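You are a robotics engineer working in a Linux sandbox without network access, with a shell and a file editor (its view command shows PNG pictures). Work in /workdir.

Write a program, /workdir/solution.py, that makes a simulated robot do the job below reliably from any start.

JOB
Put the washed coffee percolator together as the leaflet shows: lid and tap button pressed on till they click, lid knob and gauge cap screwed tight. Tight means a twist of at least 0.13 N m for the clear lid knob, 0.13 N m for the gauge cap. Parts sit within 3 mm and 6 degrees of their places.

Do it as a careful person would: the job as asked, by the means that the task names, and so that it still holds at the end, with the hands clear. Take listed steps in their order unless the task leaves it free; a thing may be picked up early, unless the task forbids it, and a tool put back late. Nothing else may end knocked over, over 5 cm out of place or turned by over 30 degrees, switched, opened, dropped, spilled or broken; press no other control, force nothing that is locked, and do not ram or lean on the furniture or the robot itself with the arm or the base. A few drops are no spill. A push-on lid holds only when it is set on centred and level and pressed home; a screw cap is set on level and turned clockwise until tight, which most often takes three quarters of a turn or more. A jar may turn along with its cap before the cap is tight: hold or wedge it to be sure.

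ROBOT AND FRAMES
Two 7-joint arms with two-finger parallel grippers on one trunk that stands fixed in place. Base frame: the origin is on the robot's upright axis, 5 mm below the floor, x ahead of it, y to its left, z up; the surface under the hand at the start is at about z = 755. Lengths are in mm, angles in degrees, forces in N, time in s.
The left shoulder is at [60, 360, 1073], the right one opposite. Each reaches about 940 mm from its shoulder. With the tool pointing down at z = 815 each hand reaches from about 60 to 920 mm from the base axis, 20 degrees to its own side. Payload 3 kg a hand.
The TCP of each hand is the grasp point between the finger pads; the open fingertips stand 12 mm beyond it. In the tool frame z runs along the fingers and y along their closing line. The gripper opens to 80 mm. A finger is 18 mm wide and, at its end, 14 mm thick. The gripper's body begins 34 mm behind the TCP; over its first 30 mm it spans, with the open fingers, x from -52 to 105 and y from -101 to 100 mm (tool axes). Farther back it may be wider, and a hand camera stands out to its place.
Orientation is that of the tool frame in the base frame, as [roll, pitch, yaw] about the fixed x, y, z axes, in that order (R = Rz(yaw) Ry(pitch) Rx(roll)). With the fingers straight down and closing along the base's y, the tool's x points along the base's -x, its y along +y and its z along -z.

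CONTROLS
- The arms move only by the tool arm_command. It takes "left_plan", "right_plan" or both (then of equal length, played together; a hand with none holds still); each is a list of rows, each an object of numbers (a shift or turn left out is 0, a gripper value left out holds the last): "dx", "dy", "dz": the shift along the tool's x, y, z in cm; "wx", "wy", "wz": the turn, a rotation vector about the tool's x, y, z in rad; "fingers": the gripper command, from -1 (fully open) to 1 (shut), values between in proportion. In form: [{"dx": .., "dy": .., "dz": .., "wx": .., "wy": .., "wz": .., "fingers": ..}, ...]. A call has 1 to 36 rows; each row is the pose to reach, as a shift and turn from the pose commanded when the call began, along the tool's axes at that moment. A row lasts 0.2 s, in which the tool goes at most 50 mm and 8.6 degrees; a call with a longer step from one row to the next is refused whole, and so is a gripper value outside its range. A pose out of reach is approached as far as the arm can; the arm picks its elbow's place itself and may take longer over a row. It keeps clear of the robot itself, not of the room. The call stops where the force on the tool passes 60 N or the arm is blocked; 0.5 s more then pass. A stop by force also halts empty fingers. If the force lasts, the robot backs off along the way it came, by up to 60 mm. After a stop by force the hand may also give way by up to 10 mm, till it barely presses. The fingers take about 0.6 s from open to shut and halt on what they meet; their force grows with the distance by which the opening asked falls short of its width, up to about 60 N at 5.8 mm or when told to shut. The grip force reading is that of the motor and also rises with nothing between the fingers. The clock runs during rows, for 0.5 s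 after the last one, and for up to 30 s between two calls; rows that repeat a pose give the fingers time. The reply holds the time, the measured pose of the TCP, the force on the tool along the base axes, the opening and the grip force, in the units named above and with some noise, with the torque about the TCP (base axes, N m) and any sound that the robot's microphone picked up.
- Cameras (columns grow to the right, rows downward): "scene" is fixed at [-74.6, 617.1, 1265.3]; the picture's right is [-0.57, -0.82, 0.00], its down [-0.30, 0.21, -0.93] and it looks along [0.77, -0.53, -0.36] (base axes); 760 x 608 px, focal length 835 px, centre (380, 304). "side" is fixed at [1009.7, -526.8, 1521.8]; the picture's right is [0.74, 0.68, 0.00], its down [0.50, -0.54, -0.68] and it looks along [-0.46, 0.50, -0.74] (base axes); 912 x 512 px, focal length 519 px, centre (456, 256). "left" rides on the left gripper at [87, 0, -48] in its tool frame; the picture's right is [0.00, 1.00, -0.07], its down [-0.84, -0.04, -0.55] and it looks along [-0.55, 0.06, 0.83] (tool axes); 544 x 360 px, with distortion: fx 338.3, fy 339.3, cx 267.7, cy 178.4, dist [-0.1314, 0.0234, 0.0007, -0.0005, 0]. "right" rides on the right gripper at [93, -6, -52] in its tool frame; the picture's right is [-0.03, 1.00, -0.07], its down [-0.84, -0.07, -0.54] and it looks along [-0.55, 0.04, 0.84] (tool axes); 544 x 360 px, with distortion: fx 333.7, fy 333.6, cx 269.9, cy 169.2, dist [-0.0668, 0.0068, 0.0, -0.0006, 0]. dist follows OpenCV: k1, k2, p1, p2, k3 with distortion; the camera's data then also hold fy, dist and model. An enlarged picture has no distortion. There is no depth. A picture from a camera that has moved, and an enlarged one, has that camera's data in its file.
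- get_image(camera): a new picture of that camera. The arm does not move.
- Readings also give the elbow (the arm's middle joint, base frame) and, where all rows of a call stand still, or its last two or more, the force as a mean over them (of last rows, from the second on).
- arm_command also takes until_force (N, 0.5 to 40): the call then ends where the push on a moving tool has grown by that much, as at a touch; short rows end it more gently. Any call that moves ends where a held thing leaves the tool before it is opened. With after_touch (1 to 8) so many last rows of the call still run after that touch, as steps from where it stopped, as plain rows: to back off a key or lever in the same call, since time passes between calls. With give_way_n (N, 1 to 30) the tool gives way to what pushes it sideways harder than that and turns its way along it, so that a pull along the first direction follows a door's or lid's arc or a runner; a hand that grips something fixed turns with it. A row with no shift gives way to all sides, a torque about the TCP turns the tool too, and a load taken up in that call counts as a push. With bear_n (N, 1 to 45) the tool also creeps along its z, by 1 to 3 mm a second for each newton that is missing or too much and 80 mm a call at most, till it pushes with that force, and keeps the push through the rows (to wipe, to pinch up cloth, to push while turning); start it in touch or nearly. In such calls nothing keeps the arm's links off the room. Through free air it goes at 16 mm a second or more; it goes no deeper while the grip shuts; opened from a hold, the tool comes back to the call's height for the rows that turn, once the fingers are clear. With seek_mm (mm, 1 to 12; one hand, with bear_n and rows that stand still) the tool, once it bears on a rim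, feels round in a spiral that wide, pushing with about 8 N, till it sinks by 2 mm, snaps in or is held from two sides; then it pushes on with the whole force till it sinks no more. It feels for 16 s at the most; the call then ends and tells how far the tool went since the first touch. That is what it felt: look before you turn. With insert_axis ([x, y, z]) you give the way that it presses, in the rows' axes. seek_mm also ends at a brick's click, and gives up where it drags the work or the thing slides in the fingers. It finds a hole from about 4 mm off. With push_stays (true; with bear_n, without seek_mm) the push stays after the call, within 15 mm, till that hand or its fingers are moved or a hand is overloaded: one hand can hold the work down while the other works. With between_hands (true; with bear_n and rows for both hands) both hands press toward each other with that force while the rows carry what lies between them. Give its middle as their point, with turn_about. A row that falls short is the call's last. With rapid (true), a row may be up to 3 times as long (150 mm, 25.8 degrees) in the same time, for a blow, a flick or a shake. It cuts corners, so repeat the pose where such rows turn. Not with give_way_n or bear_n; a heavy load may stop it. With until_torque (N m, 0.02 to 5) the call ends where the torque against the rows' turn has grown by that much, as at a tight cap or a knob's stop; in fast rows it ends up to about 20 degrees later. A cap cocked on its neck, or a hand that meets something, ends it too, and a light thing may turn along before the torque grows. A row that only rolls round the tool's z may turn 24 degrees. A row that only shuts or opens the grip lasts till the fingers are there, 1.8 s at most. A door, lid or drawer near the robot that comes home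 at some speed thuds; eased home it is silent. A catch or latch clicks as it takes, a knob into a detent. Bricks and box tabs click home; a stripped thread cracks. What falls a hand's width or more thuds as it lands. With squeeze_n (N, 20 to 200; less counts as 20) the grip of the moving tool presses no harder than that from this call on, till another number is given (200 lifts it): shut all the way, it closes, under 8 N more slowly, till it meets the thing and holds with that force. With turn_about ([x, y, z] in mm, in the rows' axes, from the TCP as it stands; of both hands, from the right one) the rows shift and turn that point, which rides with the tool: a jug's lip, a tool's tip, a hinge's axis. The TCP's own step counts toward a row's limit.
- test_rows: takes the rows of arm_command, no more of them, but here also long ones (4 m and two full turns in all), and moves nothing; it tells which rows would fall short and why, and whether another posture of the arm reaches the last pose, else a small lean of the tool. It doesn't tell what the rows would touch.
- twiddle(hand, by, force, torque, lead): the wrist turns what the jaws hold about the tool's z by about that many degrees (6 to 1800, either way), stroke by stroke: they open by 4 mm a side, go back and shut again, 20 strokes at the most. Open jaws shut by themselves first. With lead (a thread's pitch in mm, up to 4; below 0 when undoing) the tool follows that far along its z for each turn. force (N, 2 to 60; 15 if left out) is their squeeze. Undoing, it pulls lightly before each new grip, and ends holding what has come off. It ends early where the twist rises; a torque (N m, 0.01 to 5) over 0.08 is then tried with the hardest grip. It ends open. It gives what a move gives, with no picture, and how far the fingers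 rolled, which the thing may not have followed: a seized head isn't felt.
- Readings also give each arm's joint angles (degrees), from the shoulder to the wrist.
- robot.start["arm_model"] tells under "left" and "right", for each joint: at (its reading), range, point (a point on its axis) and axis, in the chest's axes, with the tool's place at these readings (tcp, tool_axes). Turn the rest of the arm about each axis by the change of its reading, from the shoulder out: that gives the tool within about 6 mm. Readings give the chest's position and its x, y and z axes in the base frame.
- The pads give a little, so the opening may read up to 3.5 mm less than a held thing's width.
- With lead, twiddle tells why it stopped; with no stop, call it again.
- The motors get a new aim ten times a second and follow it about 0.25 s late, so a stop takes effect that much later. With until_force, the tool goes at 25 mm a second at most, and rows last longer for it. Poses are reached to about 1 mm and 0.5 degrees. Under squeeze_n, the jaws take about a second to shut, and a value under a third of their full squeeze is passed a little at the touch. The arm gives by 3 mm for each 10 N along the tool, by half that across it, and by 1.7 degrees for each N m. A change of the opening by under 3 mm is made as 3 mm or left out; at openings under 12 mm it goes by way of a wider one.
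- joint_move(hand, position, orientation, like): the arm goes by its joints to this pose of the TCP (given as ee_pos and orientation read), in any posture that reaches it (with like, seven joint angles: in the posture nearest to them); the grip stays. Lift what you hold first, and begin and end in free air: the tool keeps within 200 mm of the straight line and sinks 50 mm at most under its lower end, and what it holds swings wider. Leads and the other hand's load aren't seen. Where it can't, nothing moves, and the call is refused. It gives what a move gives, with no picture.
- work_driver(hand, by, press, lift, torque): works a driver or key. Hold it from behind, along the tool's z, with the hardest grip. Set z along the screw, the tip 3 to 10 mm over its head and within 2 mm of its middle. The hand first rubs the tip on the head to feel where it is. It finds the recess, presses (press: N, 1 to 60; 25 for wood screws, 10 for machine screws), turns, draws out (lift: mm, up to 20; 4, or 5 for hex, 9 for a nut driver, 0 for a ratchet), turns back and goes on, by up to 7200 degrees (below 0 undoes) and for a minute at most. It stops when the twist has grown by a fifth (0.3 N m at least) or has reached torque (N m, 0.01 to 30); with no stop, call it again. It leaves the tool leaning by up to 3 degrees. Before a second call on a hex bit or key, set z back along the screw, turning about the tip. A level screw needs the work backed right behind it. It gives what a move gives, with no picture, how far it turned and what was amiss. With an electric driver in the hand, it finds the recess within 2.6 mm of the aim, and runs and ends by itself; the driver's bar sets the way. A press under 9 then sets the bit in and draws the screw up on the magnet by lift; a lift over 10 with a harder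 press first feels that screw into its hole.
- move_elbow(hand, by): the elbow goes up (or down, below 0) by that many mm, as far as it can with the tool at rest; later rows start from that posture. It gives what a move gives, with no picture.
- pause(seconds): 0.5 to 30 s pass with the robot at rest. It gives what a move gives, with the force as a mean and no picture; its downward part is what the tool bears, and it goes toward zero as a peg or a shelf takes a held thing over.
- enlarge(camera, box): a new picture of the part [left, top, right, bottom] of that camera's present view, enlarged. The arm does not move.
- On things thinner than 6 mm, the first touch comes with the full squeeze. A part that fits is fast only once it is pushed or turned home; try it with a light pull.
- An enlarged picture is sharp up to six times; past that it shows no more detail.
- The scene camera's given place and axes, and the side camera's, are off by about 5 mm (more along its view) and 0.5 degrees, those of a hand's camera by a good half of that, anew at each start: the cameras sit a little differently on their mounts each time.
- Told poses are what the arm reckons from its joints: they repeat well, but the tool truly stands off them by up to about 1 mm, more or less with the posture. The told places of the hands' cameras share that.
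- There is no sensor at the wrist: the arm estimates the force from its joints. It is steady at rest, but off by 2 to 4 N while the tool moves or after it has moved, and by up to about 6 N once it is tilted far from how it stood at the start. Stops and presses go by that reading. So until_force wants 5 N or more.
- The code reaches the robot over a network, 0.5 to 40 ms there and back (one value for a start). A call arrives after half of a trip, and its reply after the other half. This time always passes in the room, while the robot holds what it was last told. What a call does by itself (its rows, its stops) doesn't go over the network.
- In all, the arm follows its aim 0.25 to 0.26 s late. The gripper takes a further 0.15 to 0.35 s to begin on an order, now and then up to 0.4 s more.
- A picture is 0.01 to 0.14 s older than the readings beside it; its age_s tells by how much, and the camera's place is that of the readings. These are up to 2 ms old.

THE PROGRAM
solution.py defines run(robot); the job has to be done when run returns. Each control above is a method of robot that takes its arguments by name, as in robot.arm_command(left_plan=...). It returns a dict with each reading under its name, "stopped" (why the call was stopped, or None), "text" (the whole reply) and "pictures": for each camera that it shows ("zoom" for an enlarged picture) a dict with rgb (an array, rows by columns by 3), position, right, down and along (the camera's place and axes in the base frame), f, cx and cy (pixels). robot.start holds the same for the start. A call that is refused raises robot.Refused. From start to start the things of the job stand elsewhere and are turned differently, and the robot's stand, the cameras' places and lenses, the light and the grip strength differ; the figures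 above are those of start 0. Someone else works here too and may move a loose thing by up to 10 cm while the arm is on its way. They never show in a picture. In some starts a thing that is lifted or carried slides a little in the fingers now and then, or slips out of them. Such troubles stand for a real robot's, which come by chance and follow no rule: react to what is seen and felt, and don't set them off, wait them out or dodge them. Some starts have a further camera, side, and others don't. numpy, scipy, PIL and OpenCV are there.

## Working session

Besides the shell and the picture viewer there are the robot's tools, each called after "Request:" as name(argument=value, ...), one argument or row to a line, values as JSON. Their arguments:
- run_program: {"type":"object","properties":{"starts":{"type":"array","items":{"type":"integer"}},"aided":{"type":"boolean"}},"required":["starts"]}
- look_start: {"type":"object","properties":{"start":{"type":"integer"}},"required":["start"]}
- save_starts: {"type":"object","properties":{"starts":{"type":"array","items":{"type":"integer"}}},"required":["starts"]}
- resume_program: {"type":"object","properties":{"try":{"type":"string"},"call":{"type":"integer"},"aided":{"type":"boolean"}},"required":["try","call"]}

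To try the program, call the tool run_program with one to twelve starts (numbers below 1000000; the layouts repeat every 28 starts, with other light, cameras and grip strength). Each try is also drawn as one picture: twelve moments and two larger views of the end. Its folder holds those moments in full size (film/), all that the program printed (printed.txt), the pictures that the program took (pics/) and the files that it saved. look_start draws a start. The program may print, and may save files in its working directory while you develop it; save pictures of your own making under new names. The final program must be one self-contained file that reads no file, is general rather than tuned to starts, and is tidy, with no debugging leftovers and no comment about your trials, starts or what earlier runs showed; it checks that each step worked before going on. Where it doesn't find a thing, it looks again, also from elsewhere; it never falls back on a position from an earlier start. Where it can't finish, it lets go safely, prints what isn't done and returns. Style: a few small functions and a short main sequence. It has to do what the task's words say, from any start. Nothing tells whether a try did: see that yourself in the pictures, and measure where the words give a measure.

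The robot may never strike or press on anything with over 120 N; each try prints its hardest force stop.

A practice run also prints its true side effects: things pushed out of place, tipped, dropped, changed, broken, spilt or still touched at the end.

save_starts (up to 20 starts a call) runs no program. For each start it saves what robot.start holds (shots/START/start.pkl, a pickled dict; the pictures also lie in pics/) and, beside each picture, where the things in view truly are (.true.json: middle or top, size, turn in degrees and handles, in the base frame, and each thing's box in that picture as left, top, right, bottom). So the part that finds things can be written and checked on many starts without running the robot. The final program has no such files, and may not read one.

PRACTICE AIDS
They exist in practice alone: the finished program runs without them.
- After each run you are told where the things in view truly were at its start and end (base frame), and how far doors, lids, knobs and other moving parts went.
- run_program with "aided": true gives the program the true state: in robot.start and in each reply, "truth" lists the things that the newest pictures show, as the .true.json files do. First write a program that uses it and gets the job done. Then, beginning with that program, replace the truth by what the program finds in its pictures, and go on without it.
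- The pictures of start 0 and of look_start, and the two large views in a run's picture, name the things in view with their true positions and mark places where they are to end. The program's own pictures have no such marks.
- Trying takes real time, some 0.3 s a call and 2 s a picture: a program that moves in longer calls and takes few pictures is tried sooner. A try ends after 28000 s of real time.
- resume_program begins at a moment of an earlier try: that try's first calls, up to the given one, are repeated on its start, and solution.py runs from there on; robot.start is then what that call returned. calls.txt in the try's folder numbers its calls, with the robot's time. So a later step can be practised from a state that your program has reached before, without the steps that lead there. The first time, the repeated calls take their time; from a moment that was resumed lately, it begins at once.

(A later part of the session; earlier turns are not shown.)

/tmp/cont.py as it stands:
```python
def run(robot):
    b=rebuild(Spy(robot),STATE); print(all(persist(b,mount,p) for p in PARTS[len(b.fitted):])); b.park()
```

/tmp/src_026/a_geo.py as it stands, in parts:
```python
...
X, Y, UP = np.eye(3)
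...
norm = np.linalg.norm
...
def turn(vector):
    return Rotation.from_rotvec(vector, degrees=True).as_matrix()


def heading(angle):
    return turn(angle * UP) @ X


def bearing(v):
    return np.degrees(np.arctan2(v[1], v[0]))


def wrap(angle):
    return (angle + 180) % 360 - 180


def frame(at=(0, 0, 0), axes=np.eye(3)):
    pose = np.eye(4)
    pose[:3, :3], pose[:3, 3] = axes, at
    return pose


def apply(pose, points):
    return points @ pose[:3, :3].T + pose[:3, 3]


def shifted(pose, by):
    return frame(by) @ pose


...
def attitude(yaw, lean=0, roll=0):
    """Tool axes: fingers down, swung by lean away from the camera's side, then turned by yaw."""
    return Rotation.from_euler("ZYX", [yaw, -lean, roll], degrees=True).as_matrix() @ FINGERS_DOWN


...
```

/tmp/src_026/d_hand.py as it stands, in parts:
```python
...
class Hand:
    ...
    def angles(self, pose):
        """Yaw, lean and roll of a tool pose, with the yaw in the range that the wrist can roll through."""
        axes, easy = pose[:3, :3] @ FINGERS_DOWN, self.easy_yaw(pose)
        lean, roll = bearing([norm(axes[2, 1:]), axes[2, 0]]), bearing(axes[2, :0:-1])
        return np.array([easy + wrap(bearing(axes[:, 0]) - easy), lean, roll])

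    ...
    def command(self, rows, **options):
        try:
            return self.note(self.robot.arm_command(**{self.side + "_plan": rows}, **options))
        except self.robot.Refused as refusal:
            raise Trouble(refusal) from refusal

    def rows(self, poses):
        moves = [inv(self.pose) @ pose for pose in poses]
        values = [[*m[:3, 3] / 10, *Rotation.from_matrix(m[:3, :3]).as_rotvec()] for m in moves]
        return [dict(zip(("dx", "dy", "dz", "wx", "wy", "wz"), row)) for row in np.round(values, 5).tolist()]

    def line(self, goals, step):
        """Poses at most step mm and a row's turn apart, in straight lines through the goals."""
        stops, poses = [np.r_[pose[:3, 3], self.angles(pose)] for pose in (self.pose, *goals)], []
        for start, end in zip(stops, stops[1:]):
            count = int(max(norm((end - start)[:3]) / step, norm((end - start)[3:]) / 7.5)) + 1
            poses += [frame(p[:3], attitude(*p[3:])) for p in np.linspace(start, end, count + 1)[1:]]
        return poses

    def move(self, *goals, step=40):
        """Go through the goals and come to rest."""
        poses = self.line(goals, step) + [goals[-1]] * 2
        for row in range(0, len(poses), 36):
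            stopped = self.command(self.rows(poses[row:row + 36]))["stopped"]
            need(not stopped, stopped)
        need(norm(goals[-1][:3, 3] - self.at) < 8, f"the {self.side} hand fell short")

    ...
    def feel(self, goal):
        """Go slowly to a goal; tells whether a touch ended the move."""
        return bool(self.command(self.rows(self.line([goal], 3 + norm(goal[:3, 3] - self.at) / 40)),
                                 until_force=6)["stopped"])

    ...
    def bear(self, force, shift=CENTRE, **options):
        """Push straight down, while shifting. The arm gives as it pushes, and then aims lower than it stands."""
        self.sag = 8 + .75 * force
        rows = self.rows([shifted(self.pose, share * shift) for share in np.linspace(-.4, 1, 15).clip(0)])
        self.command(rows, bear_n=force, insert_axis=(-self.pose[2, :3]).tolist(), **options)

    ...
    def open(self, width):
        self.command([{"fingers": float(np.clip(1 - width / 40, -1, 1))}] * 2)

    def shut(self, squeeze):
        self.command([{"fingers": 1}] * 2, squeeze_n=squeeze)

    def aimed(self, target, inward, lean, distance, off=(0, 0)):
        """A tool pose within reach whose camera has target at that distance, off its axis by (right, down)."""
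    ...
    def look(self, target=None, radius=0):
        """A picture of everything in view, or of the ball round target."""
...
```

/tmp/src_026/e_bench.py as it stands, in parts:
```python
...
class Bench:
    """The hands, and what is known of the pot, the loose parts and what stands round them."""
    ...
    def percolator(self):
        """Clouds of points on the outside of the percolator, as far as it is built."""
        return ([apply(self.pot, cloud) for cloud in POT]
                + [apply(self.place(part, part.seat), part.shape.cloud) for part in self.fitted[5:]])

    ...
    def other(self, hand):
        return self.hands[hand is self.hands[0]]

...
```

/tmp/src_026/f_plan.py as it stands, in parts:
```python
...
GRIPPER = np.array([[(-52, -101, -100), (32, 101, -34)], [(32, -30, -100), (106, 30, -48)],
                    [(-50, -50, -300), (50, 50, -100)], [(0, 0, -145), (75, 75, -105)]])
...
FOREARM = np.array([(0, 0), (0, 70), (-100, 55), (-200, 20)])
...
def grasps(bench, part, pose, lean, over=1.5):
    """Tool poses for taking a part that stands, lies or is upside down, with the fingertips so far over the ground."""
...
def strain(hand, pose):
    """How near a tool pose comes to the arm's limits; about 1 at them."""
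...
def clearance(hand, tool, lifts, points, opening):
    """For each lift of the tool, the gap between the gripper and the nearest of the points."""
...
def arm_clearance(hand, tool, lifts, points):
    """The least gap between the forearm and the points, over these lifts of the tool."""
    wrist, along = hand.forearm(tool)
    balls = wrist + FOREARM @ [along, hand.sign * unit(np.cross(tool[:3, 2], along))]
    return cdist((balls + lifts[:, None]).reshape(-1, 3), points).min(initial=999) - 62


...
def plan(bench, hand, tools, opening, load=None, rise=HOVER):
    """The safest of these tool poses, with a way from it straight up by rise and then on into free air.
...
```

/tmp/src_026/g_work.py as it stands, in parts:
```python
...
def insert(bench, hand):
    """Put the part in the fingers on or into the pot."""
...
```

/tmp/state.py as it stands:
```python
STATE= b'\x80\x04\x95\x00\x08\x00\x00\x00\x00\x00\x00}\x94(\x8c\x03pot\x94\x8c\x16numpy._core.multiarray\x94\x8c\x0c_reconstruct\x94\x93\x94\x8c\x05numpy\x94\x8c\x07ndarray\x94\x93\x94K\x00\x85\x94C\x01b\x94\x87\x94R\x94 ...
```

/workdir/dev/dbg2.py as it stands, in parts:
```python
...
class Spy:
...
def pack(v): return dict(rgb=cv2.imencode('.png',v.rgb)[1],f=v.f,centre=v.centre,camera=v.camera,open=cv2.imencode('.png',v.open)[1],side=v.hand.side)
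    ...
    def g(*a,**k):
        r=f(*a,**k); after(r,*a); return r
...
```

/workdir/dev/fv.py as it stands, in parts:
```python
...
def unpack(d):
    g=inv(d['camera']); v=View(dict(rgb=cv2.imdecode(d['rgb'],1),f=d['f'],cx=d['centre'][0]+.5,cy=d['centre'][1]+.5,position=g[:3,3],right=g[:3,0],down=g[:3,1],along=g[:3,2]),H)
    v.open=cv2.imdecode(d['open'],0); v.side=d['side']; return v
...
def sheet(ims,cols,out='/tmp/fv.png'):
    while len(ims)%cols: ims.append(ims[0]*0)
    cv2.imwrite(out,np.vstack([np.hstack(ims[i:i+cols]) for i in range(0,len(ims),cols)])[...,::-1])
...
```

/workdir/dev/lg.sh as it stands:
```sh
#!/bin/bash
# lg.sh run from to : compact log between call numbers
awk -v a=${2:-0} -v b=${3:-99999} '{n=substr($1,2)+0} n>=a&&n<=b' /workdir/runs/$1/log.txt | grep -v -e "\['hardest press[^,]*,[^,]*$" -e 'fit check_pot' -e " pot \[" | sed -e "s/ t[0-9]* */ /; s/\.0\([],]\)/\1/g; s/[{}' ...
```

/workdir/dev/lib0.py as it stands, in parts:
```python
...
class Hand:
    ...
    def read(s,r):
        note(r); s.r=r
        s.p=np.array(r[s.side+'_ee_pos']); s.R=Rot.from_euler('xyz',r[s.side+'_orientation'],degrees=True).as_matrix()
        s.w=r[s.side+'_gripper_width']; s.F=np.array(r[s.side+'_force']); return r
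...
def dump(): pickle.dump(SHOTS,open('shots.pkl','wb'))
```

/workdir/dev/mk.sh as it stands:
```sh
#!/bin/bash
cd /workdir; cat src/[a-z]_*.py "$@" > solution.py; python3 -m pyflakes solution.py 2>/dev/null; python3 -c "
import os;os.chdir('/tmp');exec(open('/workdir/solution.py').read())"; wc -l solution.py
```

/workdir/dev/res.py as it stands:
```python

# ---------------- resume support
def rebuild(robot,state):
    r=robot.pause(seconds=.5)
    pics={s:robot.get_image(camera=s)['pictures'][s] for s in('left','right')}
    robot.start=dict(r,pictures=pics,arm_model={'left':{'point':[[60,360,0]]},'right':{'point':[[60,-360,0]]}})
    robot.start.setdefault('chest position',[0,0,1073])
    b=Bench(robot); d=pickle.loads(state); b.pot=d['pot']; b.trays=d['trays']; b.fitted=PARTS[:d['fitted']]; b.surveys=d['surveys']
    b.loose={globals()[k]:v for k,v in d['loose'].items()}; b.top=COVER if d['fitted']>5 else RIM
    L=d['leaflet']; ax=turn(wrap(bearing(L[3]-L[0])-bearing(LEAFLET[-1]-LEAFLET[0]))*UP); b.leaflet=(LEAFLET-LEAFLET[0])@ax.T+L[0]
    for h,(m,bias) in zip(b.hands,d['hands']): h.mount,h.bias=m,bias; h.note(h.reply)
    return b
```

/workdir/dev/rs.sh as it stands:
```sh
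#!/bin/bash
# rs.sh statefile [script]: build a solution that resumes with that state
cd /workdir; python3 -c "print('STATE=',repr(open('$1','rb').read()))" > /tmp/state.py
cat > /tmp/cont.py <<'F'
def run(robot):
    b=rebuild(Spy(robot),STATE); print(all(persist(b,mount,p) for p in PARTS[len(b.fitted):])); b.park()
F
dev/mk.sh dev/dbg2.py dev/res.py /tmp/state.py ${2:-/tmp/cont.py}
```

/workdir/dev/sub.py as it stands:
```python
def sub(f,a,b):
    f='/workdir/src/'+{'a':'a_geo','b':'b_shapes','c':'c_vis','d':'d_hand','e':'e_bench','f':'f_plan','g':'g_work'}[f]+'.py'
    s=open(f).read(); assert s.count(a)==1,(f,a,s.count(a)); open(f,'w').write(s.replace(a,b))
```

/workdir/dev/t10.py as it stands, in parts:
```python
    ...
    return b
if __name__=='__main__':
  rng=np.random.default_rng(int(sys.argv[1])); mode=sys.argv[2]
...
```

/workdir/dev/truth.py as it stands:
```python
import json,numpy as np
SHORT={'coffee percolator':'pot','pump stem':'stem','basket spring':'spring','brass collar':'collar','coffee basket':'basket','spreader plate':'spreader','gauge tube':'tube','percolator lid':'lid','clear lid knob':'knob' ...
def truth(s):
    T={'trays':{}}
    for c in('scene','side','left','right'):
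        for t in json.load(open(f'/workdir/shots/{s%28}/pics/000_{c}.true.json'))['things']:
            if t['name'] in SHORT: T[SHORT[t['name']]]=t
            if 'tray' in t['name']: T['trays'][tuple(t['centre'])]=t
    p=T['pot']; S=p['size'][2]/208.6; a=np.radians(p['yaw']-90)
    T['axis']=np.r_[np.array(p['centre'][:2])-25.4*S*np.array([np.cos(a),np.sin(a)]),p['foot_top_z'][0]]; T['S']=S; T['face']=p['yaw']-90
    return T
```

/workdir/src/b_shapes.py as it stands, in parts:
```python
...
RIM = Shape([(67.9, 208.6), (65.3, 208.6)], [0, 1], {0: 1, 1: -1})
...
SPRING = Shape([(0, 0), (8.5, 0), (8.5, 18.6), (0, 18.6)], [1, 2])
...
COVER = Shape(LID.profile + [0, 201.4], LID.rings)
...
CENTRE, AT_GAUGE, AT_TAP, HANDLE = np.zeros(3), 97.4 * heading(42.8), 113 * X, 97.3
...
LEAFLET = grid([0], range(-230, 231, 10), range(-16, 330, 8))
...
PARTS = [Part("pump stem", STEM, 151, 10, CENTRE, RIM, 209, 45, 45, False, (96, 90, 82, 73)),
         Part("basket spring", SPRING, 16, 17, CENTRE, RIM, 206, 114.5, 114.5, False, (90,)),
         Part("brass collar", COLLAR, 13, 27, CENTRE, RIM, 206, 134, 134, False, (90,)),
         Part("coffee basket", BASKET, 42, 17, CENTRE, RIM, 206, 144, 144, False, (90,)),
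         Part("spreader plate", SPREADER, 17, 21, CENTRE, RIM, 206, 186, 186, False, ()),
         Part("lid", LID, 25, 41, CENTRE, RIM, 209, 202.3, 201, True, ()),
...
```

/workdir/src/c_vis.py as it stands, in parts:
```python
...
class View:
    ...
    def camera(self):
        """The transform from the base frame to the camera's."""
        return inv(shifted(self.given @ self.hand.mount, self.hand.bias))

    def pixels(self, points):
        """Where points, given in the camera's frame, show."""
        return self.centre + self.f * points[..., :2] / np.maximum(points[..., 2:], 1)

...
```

View /tmp/fv.png

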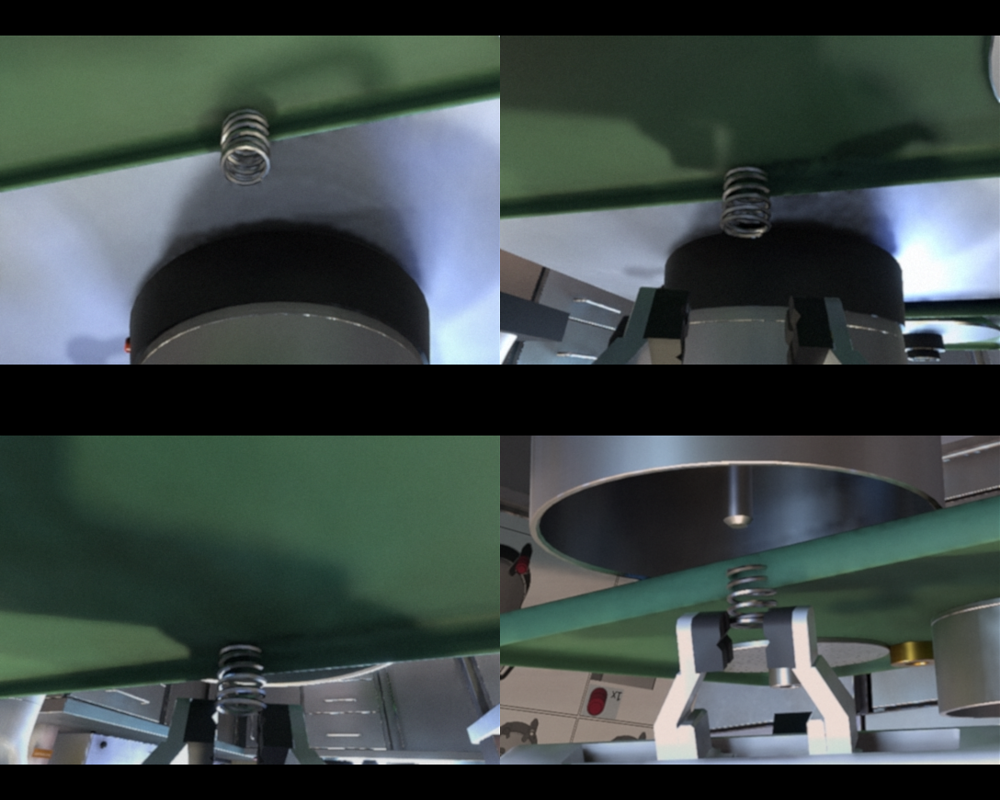

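```bash
cd /workdir && W=260 dev/lg.sh 026_start20 90 200 | grep -e plan_pick -e remed -e carried -e "SPRING" | head -14; ls runs/026_start20/*.pkl | tr '\n' ' '; cat > dev/st.py <<'E'
"""bench from a logged state"""
import sys,glob,pickle; sys.path.insert(0,'/workdir/dev')
for f in sorted(glob.glob('/workdir/src/[a-z]_*.py')): exec(open(f).read())
np.set_printoptions(precision=1, suppress=True, linewidth=200)
class Rb: pass
def load(path):
    r=Rb(); r.start=pickle.load(open('/workdir/shots/0/start.pkl','rb')); b=Bench(r)
    d=pickle.load(open('/workdir/runs/'+path,'rb')); b.pot=d['pot']; b.trays=d['trays']; b.fitted=PARTS[:d['fitted']]
    b.loose={globals()[k]:v for k,v in d['loose'].items()}; b.top=COVER if d['fitted']>5 else RIM
    L=d['leaflet']; ax=turn(wrap(bearing(L[3]-L[0])-bearing(LEAFLET[-1]-LEAFLET[0]))*UP); b.leaflet=(LEAFLET-LEAFLET[0])@ax.T+L[0]
    return b
E
OMP_NUM_THREADS=1 python3 - <<'E'
import sys; sys.path.insert(0,'dev')
from st import *
b=load('026_start20/'+sorted(glob.glob('runs/026_start20/state2*'))[-1].split('/')[-1]); part=PARTS[1]; pose=b.loose[SPRING]
print(b.pot[:3,3],pose[:3,3],b.leaflet[np.argmin(norm(b.leaflet-pose[:3,3],axis=1))])
R=[]
for h in b.hands:
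  for lean in (-23,-12,0,12,17,23,29,35):
    r=[(plan(b,h,[t],31,(SPRING,pose)).risk,t) for t in grasps(b,part,pose,lean)]
    k,t=min(r,key=first)
    P=np.vstack(b.percolator())
    print(h.side[0],lean,'%.1f'%k,h.angles(t)[0].round(),'strain %.1f'%strain(h,t),'pot %.0f leaf %.0f'%tuple(clearance(h,t,CENTRE[None],p,31)[0] for p in (P,b.leaflet)),'arm pot %.0f leaf %.0f'%tuple(arm_clearance(h,t,CENTRE[None],p) for p in (P,b.leaflet)))
E
```

```text
#91 plan_pick right risk 339.22 [718.6 -142.62 774.06] [150. 29. 0.] up [0. -69. 260.]
#91 remedies [(99.0 g array([-67. 67.])) (99.0 g array([-65. 0.])) (99.0 g array([-17. 30.])) (99.0 g array([-18. -30.])) (99.0 g array([33. 56.]))]
#107 carried pot 0 [-67.18 67.18 0.]
#107 plan_pick right risk 139.21 [718.6 -142.62 774.24] [60. 35. 0.] up [-143. 0. 269.]
#107 remedies [(99.0 g array([-0. -65.])) (99.0 g array([34. 9.])) (99.0 g array([67. -67.])) (99.0 g array([95. 0.])) (99.0 g array([35. 0.]))]
#139 search SPRING 0.14 [719. -142. 767.] tilt 0 true [719 -142 767] tilt 0 z[757 777]
#139 search SPRING 0.13 [718. -143. 766.] tilt 90 true [719 -142 767] tilt 0 z[757 777]
#155 carried pot 0 [65. 0. 0.]
#155 plan_pick right risk 239.03 [718.57 -141.63 774.48] [90. 35. 0.] up [0. 0. 269.]
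#155 remedies [(99.0 g array([-82. -48.])) (99.0 g array([-34. 9.])) (99.0 g array([-25. -92.])) (99.0 g array([-0. -35.])) (99.0 g array([34. 9.]))]
#171 carried pot 0 [-82.27 -47.5 0.]
#171 plan_pick right risk 145.65 [718.57 -141.63 780.2] [-0. 0. 0.] up [0. 0. 254.]
#171 remedies [(99.0 g array([33. 56.])) (99.0 g array([18. -30.])) (99.0 g array([65. 0.])) (99.0 g array([108. -63.])) (99.0 g array([121. 32.]))]
#179 fit shows_at SPRING [0.2] d [-0.37 -0.2 0.06] at [502.6 -117.4 884.8] tilt 0.0 true [719 -142 767] tilt 0 z[757 777]
runs/026_start20/fits.pkl runs/026_start20/state111.pkl runs/026_start20/state175.pkl runs/026_start20/state243.pkl runs/026_start20/state30.pkl runs/026_start20/state88.pkl [ 512.4 -141.3  757.7] [ 719.  -142.3  757.6] [ 767.4 -149.6  892.7]
l -23 254.0 75.0 strain 25.2 pot 22 leaf -15 arm pot -4 leaf 69
l -12 340.2 -210.0 strain 2.8 pot 23 leaf 2 arm pot -54 leaf 107
l 0 1201.7 -0.0 strain 996.2 pot 23 leaf -5 arm pot -36 leaf 82
l 12 180.7 -0.0 strain 7.4 pot 10 leaf 9 arm pot -50 leaf 109
l 17 171.3 -0.0 strain 1.7 pot 5 leaf 17 arm pot -48 leaf 117
l 23 172.9 -0.0 strain 0.8 pot -1 leaf 26 arm pot -59 leaf 126
l 29 218.2 -30.0 strain 0.7 pot -11 leaf 10 arm pot -54 leaf 136
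l 35 225.4 -90.0 strain 1.0 pot 28 leaf 1 arm pot -13 leaf 92
r -23 201.7 -90.0 strain 2.1 pot 28 leaf -12 arm pot 5 leaf 80
r -12 211.4 -90.0 strain 1.9 pot 28 leaf -8 arm pot -11 leaf 85
r 0 205.5 -0.0 strain 0.0 pot 23 leaf -5 arm pot -23 leaf 86
r 12 173.4 -0.0 strain 0.1 pot 10 leaf 9 arm pot -52 leaf 110
r 17 169.8 -0.0 strain 0.2 pot 5 leaf 17 arm pot -41 leaf 116
r 23 173.6 -0.0 strain 1.4 pot -1 leaf 26 arm pot -31 leaf 115
r 29 209.7 90.0 strain 0.3 pot 28 leaf -13 arm pot 13 leaf 72
r 35 195.0 75.0 strain 0.5 pot 21 leaf -0 arm pot -6 leaf 71
```

```bash
cd /workdir && ls runs/026_start20/film | head -20; ls shots/20/pics; python3 - <<'E'
import cv2,glob,numpy as np
f=sorted(glob.glob('/workdir/runs/026_start20/film/*'))
a=cv2.imread(f[0]); b=cv2.imread(f[11])
cv2.imwrite('/tmp/m.png',np.hstack([a[200:],b[200:]]))
E
```

```text
00_0s.png
01_19s.png
02_36s.png
03_90s.png
04_110s.png
05_138s.png
06_191s.png
07_280s.png
08_354s.png
09_482s.png
10_619s.png
11_728s.png
000_left.json
000_left.png
000_left.true.json
000_right.json
000_right.png
000_right.true.json
000_scene.json
000_scene.png
000_scene.true.json
000_side.json
000_side.png
000_side.true.json
```

View /tmp/m.png

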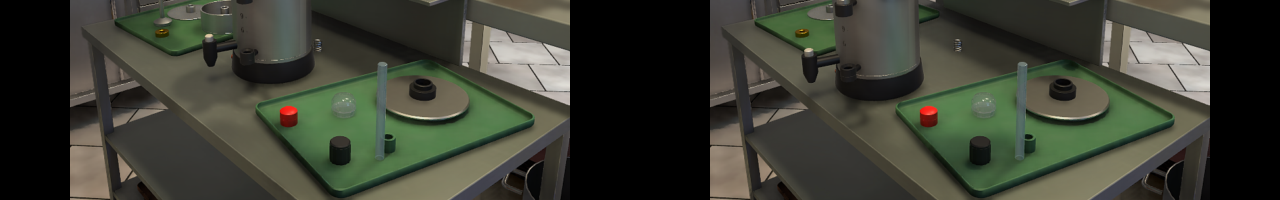

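```bash
cd /workdir && cat > dev/e9.py <<'E'

def run(robot):
    b=Bench(robot); out=[]
    for h in b.hands:
        o=b.other(h); s=h.sign
        h.move(frame([480,200*s,1100],attitude(0)))
        o.move(o.aimed(np.array([480,170*s,1180]),90,57,480))
        for at,ang in (([480,170*s,1060],(0,0)),([480,170*s,1060],(-90*s,0)),([480,100*s,1180],(-90*s,88))):
            h.move(frame(at,attitude(*ang))); v=o.look(apply(h.pose,-100*UP),190)
            out.append((h.sign,pack(v),h.pose))
        h.move(frame([480,300*s,1100],attitude(0)))
    pickle.dump(out,open('g.pkl','wb'))
E
dev/mk.sh dev/dbg2.py dev/e9.py
```

```text
1395 solution.py
```

Request:
run_program(
  starts=[0],
  aided=true,
)

```text
start 0: the program ran to its end; ended at 38 s after 18 calls; force stops 0; side effects: none; picture: runs/027_start0/film.png
truly, at the start (base frame, mm): coffee percolator middle [643.0, 19.0, 856.0], turned -103.0 degrees; pump stem middle [598.0, 340.0, 838.0], turned 171.0 degrees; basket spring middle [502.0, 253.0, 770.0], turned 120.0 degrees; brass collar middle [724.0, 253.0, 765.0], turned -82.0 degrees; coffee basket middle [626.0, 245.0, 781.0], turned -14.0 degrees; spreader plate middle [755.0, 350.0, 769.0], turned -16.0 degrees; gauge tube middle [666.0, -297.0, 823.0], turned 17.0 degrees; percolator lid middle [775.0, -223.0, 776.0], turned -179.0 degrees; clear lid knob middle [641.0, -216.0, 774.0], turned -79.0 degrees; gauge cap middle [596.0, -239.0, 773.0], turned -122.0 degrees; tap button middle [632.0, -287.0, 771.0], turned 14.0 degrees; green parts tray middle [718.0, -239.0, 767.0], turned -73.0 degrees; green parts tray middle [634.0, 311.0, 763.0], turned -87.0 degrees; coffee percolator leaflet middle [883.0, 41.0, 1042.0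], turned -84.0 degrees; mash mill crank middle [1055.0, 150.0, 1070.0], turned to -0.0 degrees (shut 0.0, open 360.0)
truly, at the end (base frame, mm): coffee percolator middle [643.0, 19.0, 856.0], turned -103.0 degrees; pump stem middle [598.0, 340.0, 838.0], turned 171.0 degrees; basket spring middle [502.0, 253.0, 770.0], turned 120.0 degrees; brass collar middle [724.0, 253.0, 765.0], turned -82.0 degrees; coffee basket middle [626.0, 245.0, 781.0], turned -14.0 degrees; spreader plate middle [755.0, 350.0, 769.0], turned -16.0 degrees; gauge tube middle [666.0, -297.0, 823.0], turned 17.0 degrees; percolator lid middle [775.0, -223.0, 776.0], turned -179.0 degrees; clear lid knob middle [641.0, -216.0, 774.0], turned -79.0 degrees; gauge cap middle [596.0, -239.0, 773.0], turned -122.0 degrees; tap button middle [632.0, -287.0, 771.0], turned 14.0 degrees; green parts tray middle [718.0, -239.0, 767.0], turned -73.0 degrees
truly, parts that move: mash mill crank turns from 0 (shut) to 360 (open) degrees: -0 at the start, -0 to -0 on the way, -0 at the end
```

```bash
cd /workdir && cat > dev/gv.py <<'E'
import sys; sys.path.insert(0,'dev')
from fv import *
ims=[]
for sign,d,pose in pickle.load(open('runs/027_start0/g.pkl','rb')):
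    v=unpack(d); k=640/v.size[0]; im=cv2.resize(v.rgb,None,fx=k,fy=k,interpolation=cv2.INTER_AREA)
    for box in GRIPPER*[1,sign,1]:
        C=np.array(list(product(*box.T))); P=v.pixels(apply(v.camera@pose,C))*k
        for i in range(8):
            for j in (1,2,4):
                if i&j: cv2.line(im,tuple(np.int32(P[i])),tuple(np.int32(P[i^j])),(255,0,0),1)
    ims.append(cv2.resize(im,(640,424))[:,80:560])
sheet(ims,3)
E
OMP_NUM_THREADS=1 python3 dev/gv.py
```

```text
(no output)
```

View /tmp/fv.png

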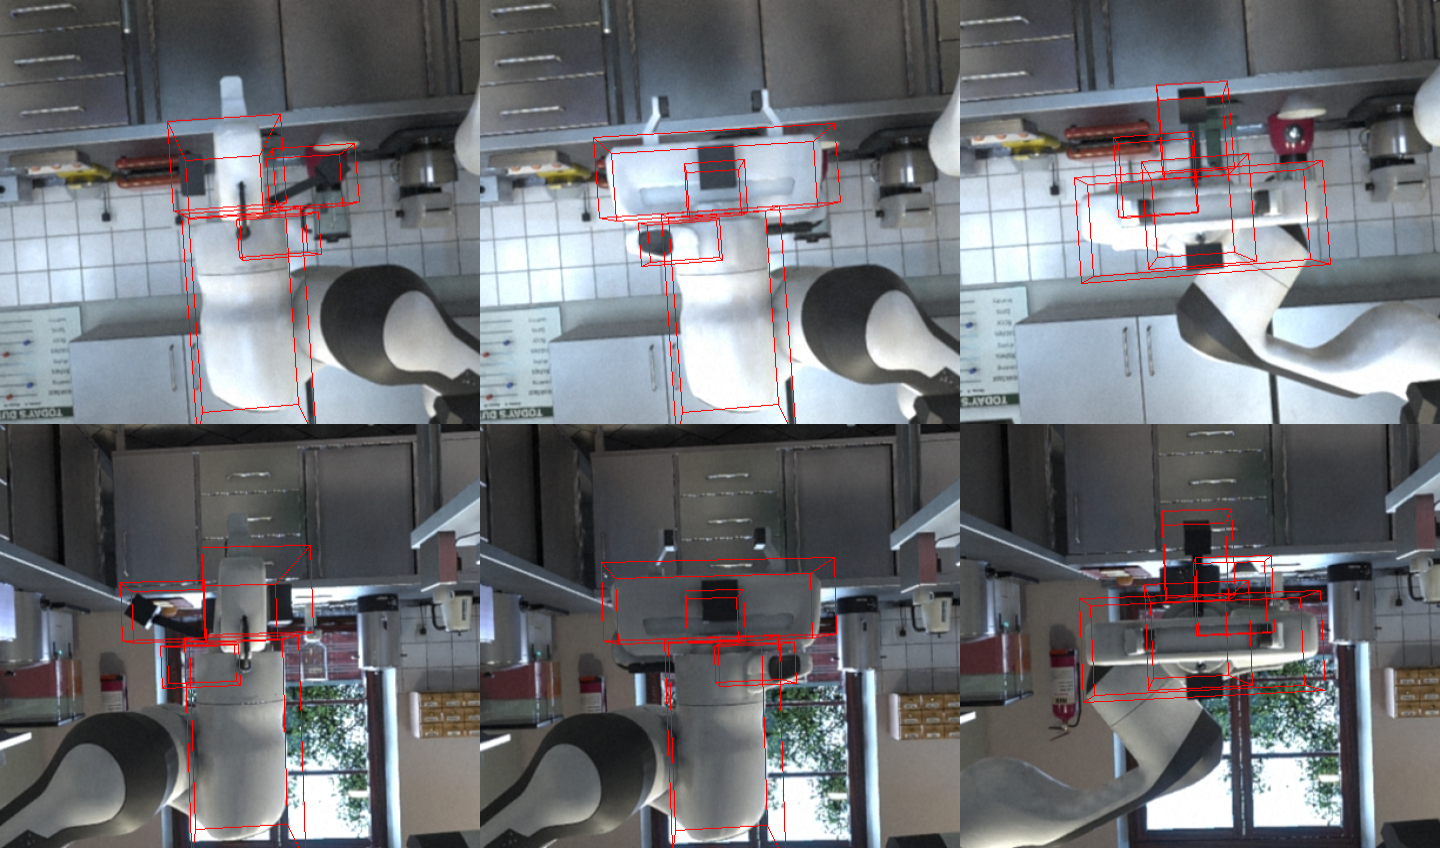

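```bash
cd /workdir && python3 - <<'E'
import sys; sys.path.insert(0,'dev')
from sub import sub
sub('f','''# Opposite corners of boxes in the left tool's frame: the gripper's body, camera, neck and plug, and a finger with
# the way that it shuts. FOREARM: the middles of balls that cover it, along it and inward from the wrist.
GRIPPER = np.array([[(-52, -101, -100), (32, 101, -34)], [(32, -30, -100), (106, 30, -48)],
                    [(-50, -50, -300), (50, 50, -100)], [(0, 0, -145), (75, 75, -105)]])''',
'''# Opposite corners of boxes in the left tool's frame that cover the gripper, and a finger with the way that it shuts.
# FOREARM: the middles of balls that cover it, along it and inward from the wrist.
GRIPPER = np.array([[(-22, -101, -100), (22, 101, -34)], [(-31, -55, -100), (31, 55, -37)],
                    [(-52, -20, -86), (0, 20, -40)], [(0, -22, -100), (106, 22, -48)],
                    [(-44, -44, -300), (44, 44, -100)], [(-62, 0, -145), (0, 68, -105)],
                    [(-12, -101, -122), (12, 0, -100)]])''')
sub('f',"min(initial=999) - 62","min(initial=999) - 57")
sub('f',"(0, 12, 23, 29, 35) if tilt","(0, 8, 16, 23, 29, 35) if tilt")
E
cat > /tmp/x.py <<'E'
def run(robot):
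    b=rebuild(Spy(robot),STATE); h=b.hands[0]; p0=h.pose.copy(); c=np.array([743.5,213,0])
    def rep(tag): print(tag,h.at,h.reply['left_force'],h.torque,h.width,[(t['name'][-6:],t['centre'],t.get('tilt')) for t in robot.get_image(camera='left').get('truth') if 'spring' in t['name'] or 'tray' in t['name'] and t['centre'][1]>0])
    rep(0)
    for k in range(3):
        h.move(*[frame(c+(3+5*k+2*i)*UP,turn(a*UP))@frame(-c)@p0 for i,a in enumerate((15,-15,0))]); rep(k)
E
dev/rs.sh runs/026_start12/state126.pkl /tmp/x.py; sed -i 's/^if __name__/if __name__/' dev/t10.py; OMP_NUM_THREADS=1 python3 dev/t10.py 0 0 1 7 8 12 14 20 25 | cut -c1-200
```

```text
1404 solution.py
 1 tap 121|l0 0.0/0.0 +0|l8 1.6/0.2 +56|l8 0.1/0.3 +37|l8 0.1/0.3 +1|l0 0.0/0.0 +0|l8 0.4/0.1 +0|l0 0.2/0.3 +0|r0 0.0/0.9 +1|r0 0.0/0.3 +0|r16 0.2/1.2 +0 20s
 7 tap 67|r0 0.0/0.0 +-0|r16 0.6/0.3 +61|r8 5.1/0.2 +39 ->1.6 slide collar|r0 0.0/0.1 +0|r16 0.3/0.1 +0|l0 0.0/0.0 +0|l0 0.2/0.3 +0|l8 0.1/1.1 +1|l0 0.1/0.4 +0|l16 0.4/1.4 +0 26s
 8 tap 86|r8 0.2/0.1 +0|r16 0.7/0.3 +60|r8 0.8/0.3 +37|r16 0.2/0.3 +5|r29 1.8/0.5 +0|l8 0.2/0.2 +0|l23 0.6/0.7 +0|r0 0.3/0.8 +1|r0 0.4/0.3 +0|l23 0.8/1.2 +0 13s
12 tap -39|l16 0.3/0.2 +-0|l23 1.8/0.4 +59|l8 0.7/0.3 +40|l0 0.0/0.2 +0|l29 1.6/0.5 +0|r29 0.7/0.5 +0|r0 0.0/0.5 +0|r8 0.0/0.9 +1|r0 0.0/0.2 +0|r16 0.6/0.9 +0 22s
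14 tap 96|l0 0.0/0.0 +0|l29 1.4/0.6 +72|l8 0.3/0.3 +39|l0 0.0/0.1 +0|l0 0.0/0.0 +0|r0 0.0/0.1 +0|r8 0.1/0.4 +0|r0 0.0/1.0 +0|r8 0.3/0.3 +0|r16 0.3/0.9 +0 16s
20 tap 40|l8 0.0/0.4 +-0|r0 99.0/0.3 +49 ->163.2 carry [-67.  67.]|l0 0.0/0.6 +38|r0 0.2/0.2 +0|l0 0.0/0.3 +0|r0 0.0/0.0 +0|r0 0.0/0.3 +0|r0 0.0/0.9 +0|r8 0.2/0.3 +0|r16 0.4/1.0 +0 73s
25 tap 81|l0 0.0/0.0 +0|l0 0.9/0.2 +51|l23 10.3/0.5 +44 ->5.0 slide collar|l0 0.0/0.1 +0|l0 0.0/0.0 +0|r0 0.0/0.0 +0|r0 0.0/0.3 +0|r0 0.0/0.9 +1|r0 0.0/0.3 +0|r16 0.4/1.0 +0 38s
```

Request:
resume_program(
  try="026_start12",
  call=140,
  aided=true,
)

```text
start 12: the program ran to its end; ended at 246 s after 10 calls; force stops 0; side effects: perk spring is still touched; picture: runs/028_start12/film.png
truly, at the start (base frame, mm): coffee percolator middle [696.0, 83.0, 854.0], turned 87.0 degrees; pump stem middle [875.0, 366.0, 835.0], turned -71.0 degrees; basket spring middle [745.0, 214.0, 763.0], turned -56.0 degrees; brass collar middle [826.0, 441.0, 757.0], turned 102.0 degrees; coffee basket middle [695.0, 338.0, 774.0], turned -136.0 degrees; spreader plate middle [858.0, 278.0, 761.0], turned -103.0 degrees; gauge tube middle [744.0, -208.0, 820.0], turned 177.0 degrees; percolator lid middle [866.0, -94.0, 769.0], turned 172.0 degrees; clear lid knob middle [720.0, -109.0, 767.0], turned -72.0 degrees; gauge cap middle [697.0, -196.0, 766.0], turned -132.0 degrees; tap button middle [650.0, -115.0, 764.0], turned -35.0 degrees; green parts tray middle [799.0, -148.0, 760.0], turned -78.0 degrees; green parts tray middle [748.0, 334.0, 754.0], turned -86.0 degrees; coffee percolator leaflet middle [1004.0, 131.0, 1034.0], turned -83.0 degrees
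truly, at the end (base frame, mm): coffee percolator middle [718.0, 84.0, 854.0], turned -79.0 degrees; pump stem middle [742.0, 89.0, 875.0], turned -136.0 degrees; basket spring middle [744.0, 215.0, 780.0], turned -61.0 degrees; brass collar middle [848.0, 433.0, 759.0], turned 97.0 degrees; coffee basket middle [706.0, 344.0, 782.0], turned -141.0 degrees; spreader plate middle [863.0, 268.0, 774.0], turned -107.0 degrees; gauge tube middle [744.0, -208.0, 820.0], turned 177.0 degrees; percolator lid middle [866.0, -94.0, 769.0], turned 172.0 degrees; clear lid knob middle [720.0, -109.0, 767.0], turned -72.0 degrees; gauge cap middle [697.0, -196.0, 766.0], turned -132.0 degrees; tap button middle [650.0, -115.0, 764.0], turned -35.0 degrees; green parts tray middle [758.0, 333.0, 763.0], turned -91.0 degrees; coffee percolator leaflet middle [1004.0, 131.0, 1034.0], turned -83.0 degrees; green parts tray middle [799.0, -148.0, 760.0], turned -78.0 degrees
truly, parts that move: mash mill crank turns from 0 (shut) to 360 (open) degrees: -0 at the start, -0 to -0 on the way, -0 at the end
0 [743.2  212.83 777.56] [1.3, 2.9, 1.6] 0.2 16.1 [('spring', [744.0, 214.0, 763.0], 0), ('s tray', [747.0, 334.0, 754.0], 0)]
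0 [743.1  213.63 782.96] [1.3, 1.7, -3.5] 0.07 16.1 [('spring', [744.0, 216.0, 769.0], 1), ('s tray', [758.0, 335.0, 757.0], 1)]
1 [743.2  212.53 789.76] [0.2, 2.5, -2.5] 0.04 16.1 [('spring', [744.0, 215.0, 775.0], 3), ('s tray', [760.0, 333.0, 761.0], 3)]
2 [743.2  212.53 794.46] [1.0, 2.2, -3.6] 0.13 16.1 [('spring', [744.0, 215.0, 780.0], 4), ('s tray', [758.0, 333.0, 763.0], 4)]
```

Request:
save_starts(
  starts=[68,96,124,64,92,76,104,81],
)

```text
shots/68: start.pkl, pics/000_scene.true.json, pics/000_right.true.json, pics/000_left.true.json, pics/000_side.true.json
shots/96: start.pkl, pics/000_scene.true.json, pics/000_right.true.json, pics/000_left.true.json, pics/000_side.true.json
shots/124: start.pkl, pics/000_scene.true.json, pics/000_right.true.json, pics/000_left.true.json, pics/000_side.true.json
shots/64: start.pkl, pics/000_scene.true.json, pics/000_right.true.json, pics/000_left.true.json, pics/000_side.true.json
shots/92: start.pkl, pics/000_scene.true.json, pics/000_right.true.json, pics/000_left.true.json, pics/000_side.true.json
shots/76: start.pkl, pics/000_scene.true.json, pics/000_right.true.json, pics/000_left.true.json, pics/000_side.true.json
shots/104: start.pkl, pics/000_scene.true.json, pics/000_right.true.json, pics/000_left.true.json, pics/000_side.true.json
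shots/81: start.pkl, pics/000_scene.true.json, pics/000_right.true.json, pics/000_left.true.json, pics/000_side.true.json
```

```bash
cd /workdir && OMP_NUM_THREADS=1 python3 - <<'E'
import sys,os; sys.path.insert(0,'dev')
from st import *
from truth import truth
for s in sorted(map(int,os.listdir('shots')),key=lambda s:(s%28,s)):
    try: T=truth(s)
    except Exception: continue
    o=[]
    for n in ('spring','collar','stem','basket','spreader','lid','knob','cap','button'):
        if n in T:
            for t in T['trays'].values():
                q=abs((np.array(T[n]['centre'])-t['centre'])@turn(UP*t['yaw']))[:2]-np.array(t['size'][:2])/2
                r=dict(spring=8.5,collar=13.5,stem=19.4,basket=50.5,spreader=52.3,lid=65,knob=18,cap=13.4,button=12.6)[n]
                if -r-9<q.max()<r+5 or (s%28==20 and n=='spring' and t['centre'][1]>0): o.append('%s %.0f z%.0f t%d'%(n,q.max(),T[n]['foot_top_z'][0]-T['axis'][2],T[n]['tilt']))
    if o: print(s%28,s,o)
E
```

```text
0 0 ['basket -54 z6 t0', 'spreader -54 z6 t0']
1 1 ['spreader -47 z3 t3']
2 2 ['stem -24 z5 t0']
4 4 ['lid -73 z5 t0']
6 6 ['spreader -49 z3 t5']
7 7 ['collar -21 z5 t0']
8 8 ['spring -17 z5 t0', 'collar 2 z6 t1']
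8 64 ['spring -17 z5 t0', 'collar 2 z6 t1']
8 92 ['spring -17 z5 t0', 'collar 2 z6 t1']
10 10 ['spreader -60 z6 t0', 'button -21 z5 t0']
12 12 ['spring -1 z6 t0', 'collar -19 z5 t0', 'spreader -57 z5 t0']
12 68 ['spring -1 z6 t0', 'collar -19 z5 t0', 'spreader -57 z5 t0']
12 96 ['spring -1 z6 t0', 'collar -19 z5 t0', 'spreader -57 z5 t0']
12 124 ['spring -1 z6 t0', 'collar -19 z5 t0', 'spreader -57 z5 t0']
14 14 ['collar -22 z5 t0']
16 16 ['stem -27 z-10 t94']
17 17 ['stem -28 z5 t0', 'spreader -56 z5 t0']
18 18 ['spreader -40 z0 t5']
20 20 ['spring 166 z0 t0']
20 76 ['spring 166 z0 t0']
20 104 ['spring 166 z0 t0']
24 24 ['spreader -58 z5 t0']
25 25 ['spring -16 z4 t0', 'collar -15 z4 t0']
25 81 ['spring -16 z4 t0', 'collar -15 z4 t0']
26 26 ['basket -58 z4 t0']
27 27 ['collar -19 z5 t0', 'spreader -56 z5 t0']
```

```bash
cd /workdir && cat > /tmp/x.py <<'E'
def run(robot):
    b=rebuild(Spy(robot),STATE); h=b.hands[0]; p0=h.pose.copy(); c=np.array([743.5,213,757])
    def rep(tag): print(tag,h.at,h.reply['left_force'],h.reply['left_ft_torque'],h.width,[(t['centre'],t.get('tilt')) for t in robot.get_image(camera='left').get('truth') if 'spring' in t['name'] or 'tray' in t['name'] and t['centre'][1]>0])
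    for ax,angles in ((heading(-105),(14,-14,0)),(p0[:3,1],(-18,12,0))):
        for a in angles:
            h.move(frame(c+3*UP,turn(a*ax))@frame(-c)@p0); rep(a)
    h.move(shifted(p0,15*UP)); rep('up')
E
dev/rs.sh runs/026_start12/state126.pkl /tmp/x.py
```

```text
1405 solution.py
```

Request:
resume_program(
  try="026_start12",
  call=140,
  aided=true,
)

```text
start 12: the program ran to its end; ended at 249 s after 17 calls; force stops 0; side effects: perk spring is still touched; picture: runs/030_start12/film.png
truly, at the start (base frame, mm): coffee percolator middle [696.0, 83.0, 854.0], turned 87.0 degrees; pump stem middle [875.0, 366.0, 835.0], turned -71.0 degrees; basket spring middle [745.0, 214.0, 763.0], turned -56.0 degrees; brass collar middle [826.0, 441.0, 757.0], turned 102.0 degrees; coffee basket middle [695.0, 338.0, 774.0], turned -136.0 degrees; spreader plate middle [858.0, 278.0, 761.0], turned -103.0 degrees; gauge tube middle [744.0, -208.0, 820.0], turned 177.0 degrees; percolator lid middle [866.0, -94.0, 769.0], turned 172.0 degrees; clear lid knob middle [720.0, -109.0, 767.0], turned -72.0 degrees; gauge cap middle [697.0, -196.0, 766.0], turned -132.0 degrees; tap button middle [650.0, -115.0, 764.0], turned -35.0 degrees; green parts tray middle [799.0, -148.0, 760.0], turned -78.0 degrees; green parts tray middle [748.0, 334.0, 754.0], turned -86.0 degrees; coffee percolator leaflet middle [1004.0, 131.0, 1034.0], turned -83.0 degrees
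truly, at the end (base frame, mm): coffee percolator middle [718.0, 84.0, 854.0], turned -79.0 degrees; pump stem middle [742.0, 89.0, 875.0], turned -136.0 degrees; basket spring middle [742.0, 213.0, 769.0], turned -57.0 degrees; brass collar middle [827.0, 439.0, 758.0], turned 102.0 degrees; coffee basket middle [695.0, 339.0, 777.0], turned -137.0 degrees; spreader plate middle [858.0, 275.0, 766.0], turned -103.0 degrees; gauge tube middle [744.0, -208.0, 820.0], turned 177.0 degrees; percolator lid middle [866.0, -94.0, 769.0], turned 172.0 degrees; clear lid knob middle [720.0, -109.0, 767.0], turned -72.0 degrees; gauge cap middle [697.0, -196.0, 766.0], turned -132.0 degrees; tap button middle [650.0, -115.0, 764.0], turned -35.0 degrees; green parts tray middle [748.0, 333.0, 757.0], turned -87.0 degrees; coffee percolator leaflet middle [1004.0, 131.0, 1034.0], turned -83.0 degrees; green parts tray middle [799.0, -148.0, 760.0], turned -78.0 degrees
14 [738.2  214.73 779.06] [1.6, 1.8, -3.1] [-0.19, 0.52, -0.12] 17.1 [([741.0, 216.0, 764.0], 2), ([746.0, 335.0, 755.0], 0)]
-14 [748.8  211.93 781.56] [0.4, 2.9, 2.4] [-0.28, -0.01, 0.01] 16.8 [([747.0, 214.0, 763.0], 1), ([750.0, 334.0, 754.0], 0)]
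0 [742.8  211.83 781.66] [4.0, 2.2, 5.4] [-0.31, 0.2, -0.05] 16.1 [([744.0, 213.0, 763.0], 1), ([748.0, 333.0, 754.0], 0)]
-18 [744.5  217.13 781.86] [-2.0, -1.2, 9.6] [-0.22, 0.06, 0.23] 16.1 [([744.0, 215.0, 763.0], 1), ([749.0, 335.0, 754.0], 0)]
12 [743.5  211.53 780.26] [-0.8, 3.6, 9.4] [-0.24, 0.11, 0.27] 16.1 [([745.0, 214.0, 763.0], 1), ([749.0, 334.0, 754.0], 0)]
0 [742.8  212.23 780.66] [0.9, 2.2, 10.2] [-0.29, 0.26, 0.04] 16.1 [([744.0, 213.0, 763.0], 1), ([749.0, 333.0, 754.0], 0)]
up [742.   212.93 786.56] [-0.7, 2.5, -4.5] [-0.47, 0.08, 0.1] 16.1 [([742.0, 213.0, 769.0], 2), ([748.0, 333.0, 757.0], 1)]
```

```bash
cd /workdir && cat > /tmp/x.py <<'E'
def run(robot):
    b=rebuild(Spy(robot),STATE); h,o=b.hands; p0=h.pose.copy()
    def rep(tag): print(tag,h.at,h.reply['left_force'],h.reply['right_force'],h.width,[(t['centre'],t.get('tilt')) for t in robot.get_image(camera='left').get('truth') if 'spring' in t['name'] or 'tray' in t['name'] and t['centre'][1]>0])
    g=frame([612,250,762],attitude(40,35)); o.shut(40); o.move(shifted(g,np.array([-110,-110,330]))); o.move(shifted(g,30*UP),step=15); o.feel(shifted(g,-10*UP)); o.bear(40,push_stays=True); rep('held')
    h.shut(200)
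    for z in (8,16,24,32,45):
        h.command(h.rows(h.line([shifted(p0,z*UP)],3))); rep(z)
E
dev/rs.sh runs/026_start12/state126.pkl /tmp/x.py
```

```text
1405 solution.py
```

Request:
resume_program(
  try="026_start12",
  call=140,
  aided=true,
)

```text
start 12: the program ran to its end; ended at 263 s after 20 calls; force stops 0; side effects: perk left tray is still touched; perk spring is still touched; perk spreader is still touched; picture: runs/031_start12/film.png
truly, at the start (base frame, mm): coffee percolator middle [696.0, 83.0, 854.0], turned 87.0 degrees; pump stem middle [875.0, 366.0, 835.0], turned -71.0 degrees; basket spring middle [745.0, 214.0, 763.0], turned -56.0 degrees; brass collar middle [826.0, 441.0, 757.0], turned 102.0 degrees; coffee basket middle [695.0, 338.0, 774.0], turned -136.0 degrees; spreader plate middle [858.0, 278.0, 761.0], turned -103.0 degrees; gauge tube middle [744.0, -208.0, 820.0], turned 177.0 degrees; percolator lid middle [866.0, -94.0, 769.0], turned 172.0 degrees; clear lid knob middle [720.0, -109.0, 767.0], turned -72.0 degrees; gauge cap middle [697.0, -196.0, 766.0], turned -132.0 degrees; tap button middle [650.0, -115.0, 764.0], turned -35.0 degrees; green parts tray middle [799.0, -148.0, 760.0], turned -78.0 degrees; green parts tray middle [748.0, 334.0, 754.0], turned -86.0 degrees; coffee percolator leaflet middle [1004.0, 131.0, 1034.0], turned -83.0 degrees
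truly, at the end (base frame, mm): coffee percolator middle [718.0, 84.0, 854.0], turned -79.0 degrees; pump stem middle [742.0, 89.0, 875.0], turned -136.0 degrees; basket spring middle [742.0, 214.0, 812.0], turned -58.0 degrees; brass collar middle [602.0, 425.0, 762.0], turned 82.0 degrees; coffee basket middle [635.0, 361.0, 790.0], turned -154.0 degrees; spreader plate middle [679.0, 266.0, 789.0], turned -121.0 degrees; gauge tube middle [744.0, -208.0, 820.0], turned 177.0 degrees; percolator lid middle [866.0, -94.0, 769.0], turned 172.0 degrees; clear lid knob middle [720.0, -109.0, 767.0], turned -72.0 degrees; gauge cap middle [697.0, -196.0, 766.0], turned -132.0 degrees; tap button middle [650.0, -115.0, 764.0], turned -35.0 degrees; green parts tray middle [751.0, 334.0, 807.0], turned -88.0 degrees; coffee percolator leaflet middle [1004.0, 131.0, 1034.0], turned -83.0 degrees; green parts tray middle [799.0, -148.0, 760.0], turned -78.0 degrees
held [743.2  212.83 777.56] [1.3, 2.9, 1.6] [1.7, -0.4, 0.1] 16.1 [([744.0, 216.0, 763.0], 0), ([749.0, 335.0, 754.0], 0)]
8 [743.4  213.93 779.16] [10.4, 5.9, -12.9] [-8.6, -8.6, 39.8] 16.1 [([744.0, 216.0, 765.0], 1), ([749.0, 335.0, 756.0], 1)]
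16 [742.1  213.33 791.66] [6.3, 6.9, -18.4] [-10.4, -8.7, 42.1] 16.1 [([743.0, 215.0, 777.0], 3), ([750.0, 334.0, 769.0], 5)]
24 [741.6  210.83 800.36] [3.2, 4.1, -18.9] [-7.6, -5.9, 41.9] 16.4 [([743.0, 213.0, 786.0], 5), ([753.0, 332.0, 779.0], 8)]
32 [742.1  212.13 808.46] [-3.0, 2.2, -19.9] [-2.7, -2.7, 41.9] 16.4 [([743.0, 214.0, 794.0], 5), ([752.0, 333.0, 787.0], 11)]
45 [740.5  212.63 827.56] [-10.6, 2.6, -22.0] [7.8, -0.2, 41.6] 16.8 [([742.0, 214.0, 812.0], 9), ([751.0, 334.0, 807.0], 18)]
```

```bash
cd /workdir && cat > /tmp/x.py <<'E'
def run(robot):
    b=rebuild(Spy(robot),STATE); h,o=b.hands; p0=h.pose.copy()
    def rep(tag): print(tag,h.at,h.reply['left_force'],h.torque,h.reply['right_force'],h.width,[(t['centre'],t.get('yaw')) for t in robot.get_image(camera='left').get('truth') if 'spring' in t['name'] or 'tray' in t['name'] and t['centre'][1]>0])
    g=frame([612,250,762],attitude(40,35)); o.shut(40); o.move(shifted(g,np.array([-110,-110,330]))); o.move(shifted(g,30*UP),step=15); o.feel(shifted(g,-10*UP)); o.bear(45,push_stays=True); rep('held')
    h.shut(200); c=np.array([743.5,213,0])
    for a in (-20,-40,0):
        h.command(h.rows(h.line([frame(c,turn(a*UP))@frame(-c)@p0],3))); rep(a)
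    for z in (4,8,14):
        h.command(h.rows(h.line([shifted(p0,z*heading(-15))],3))); rep(z)
E
dev/rs.sh runs/026_start12/state126.pkl /tmp/x.py
```

```text
1407 solution.py
```

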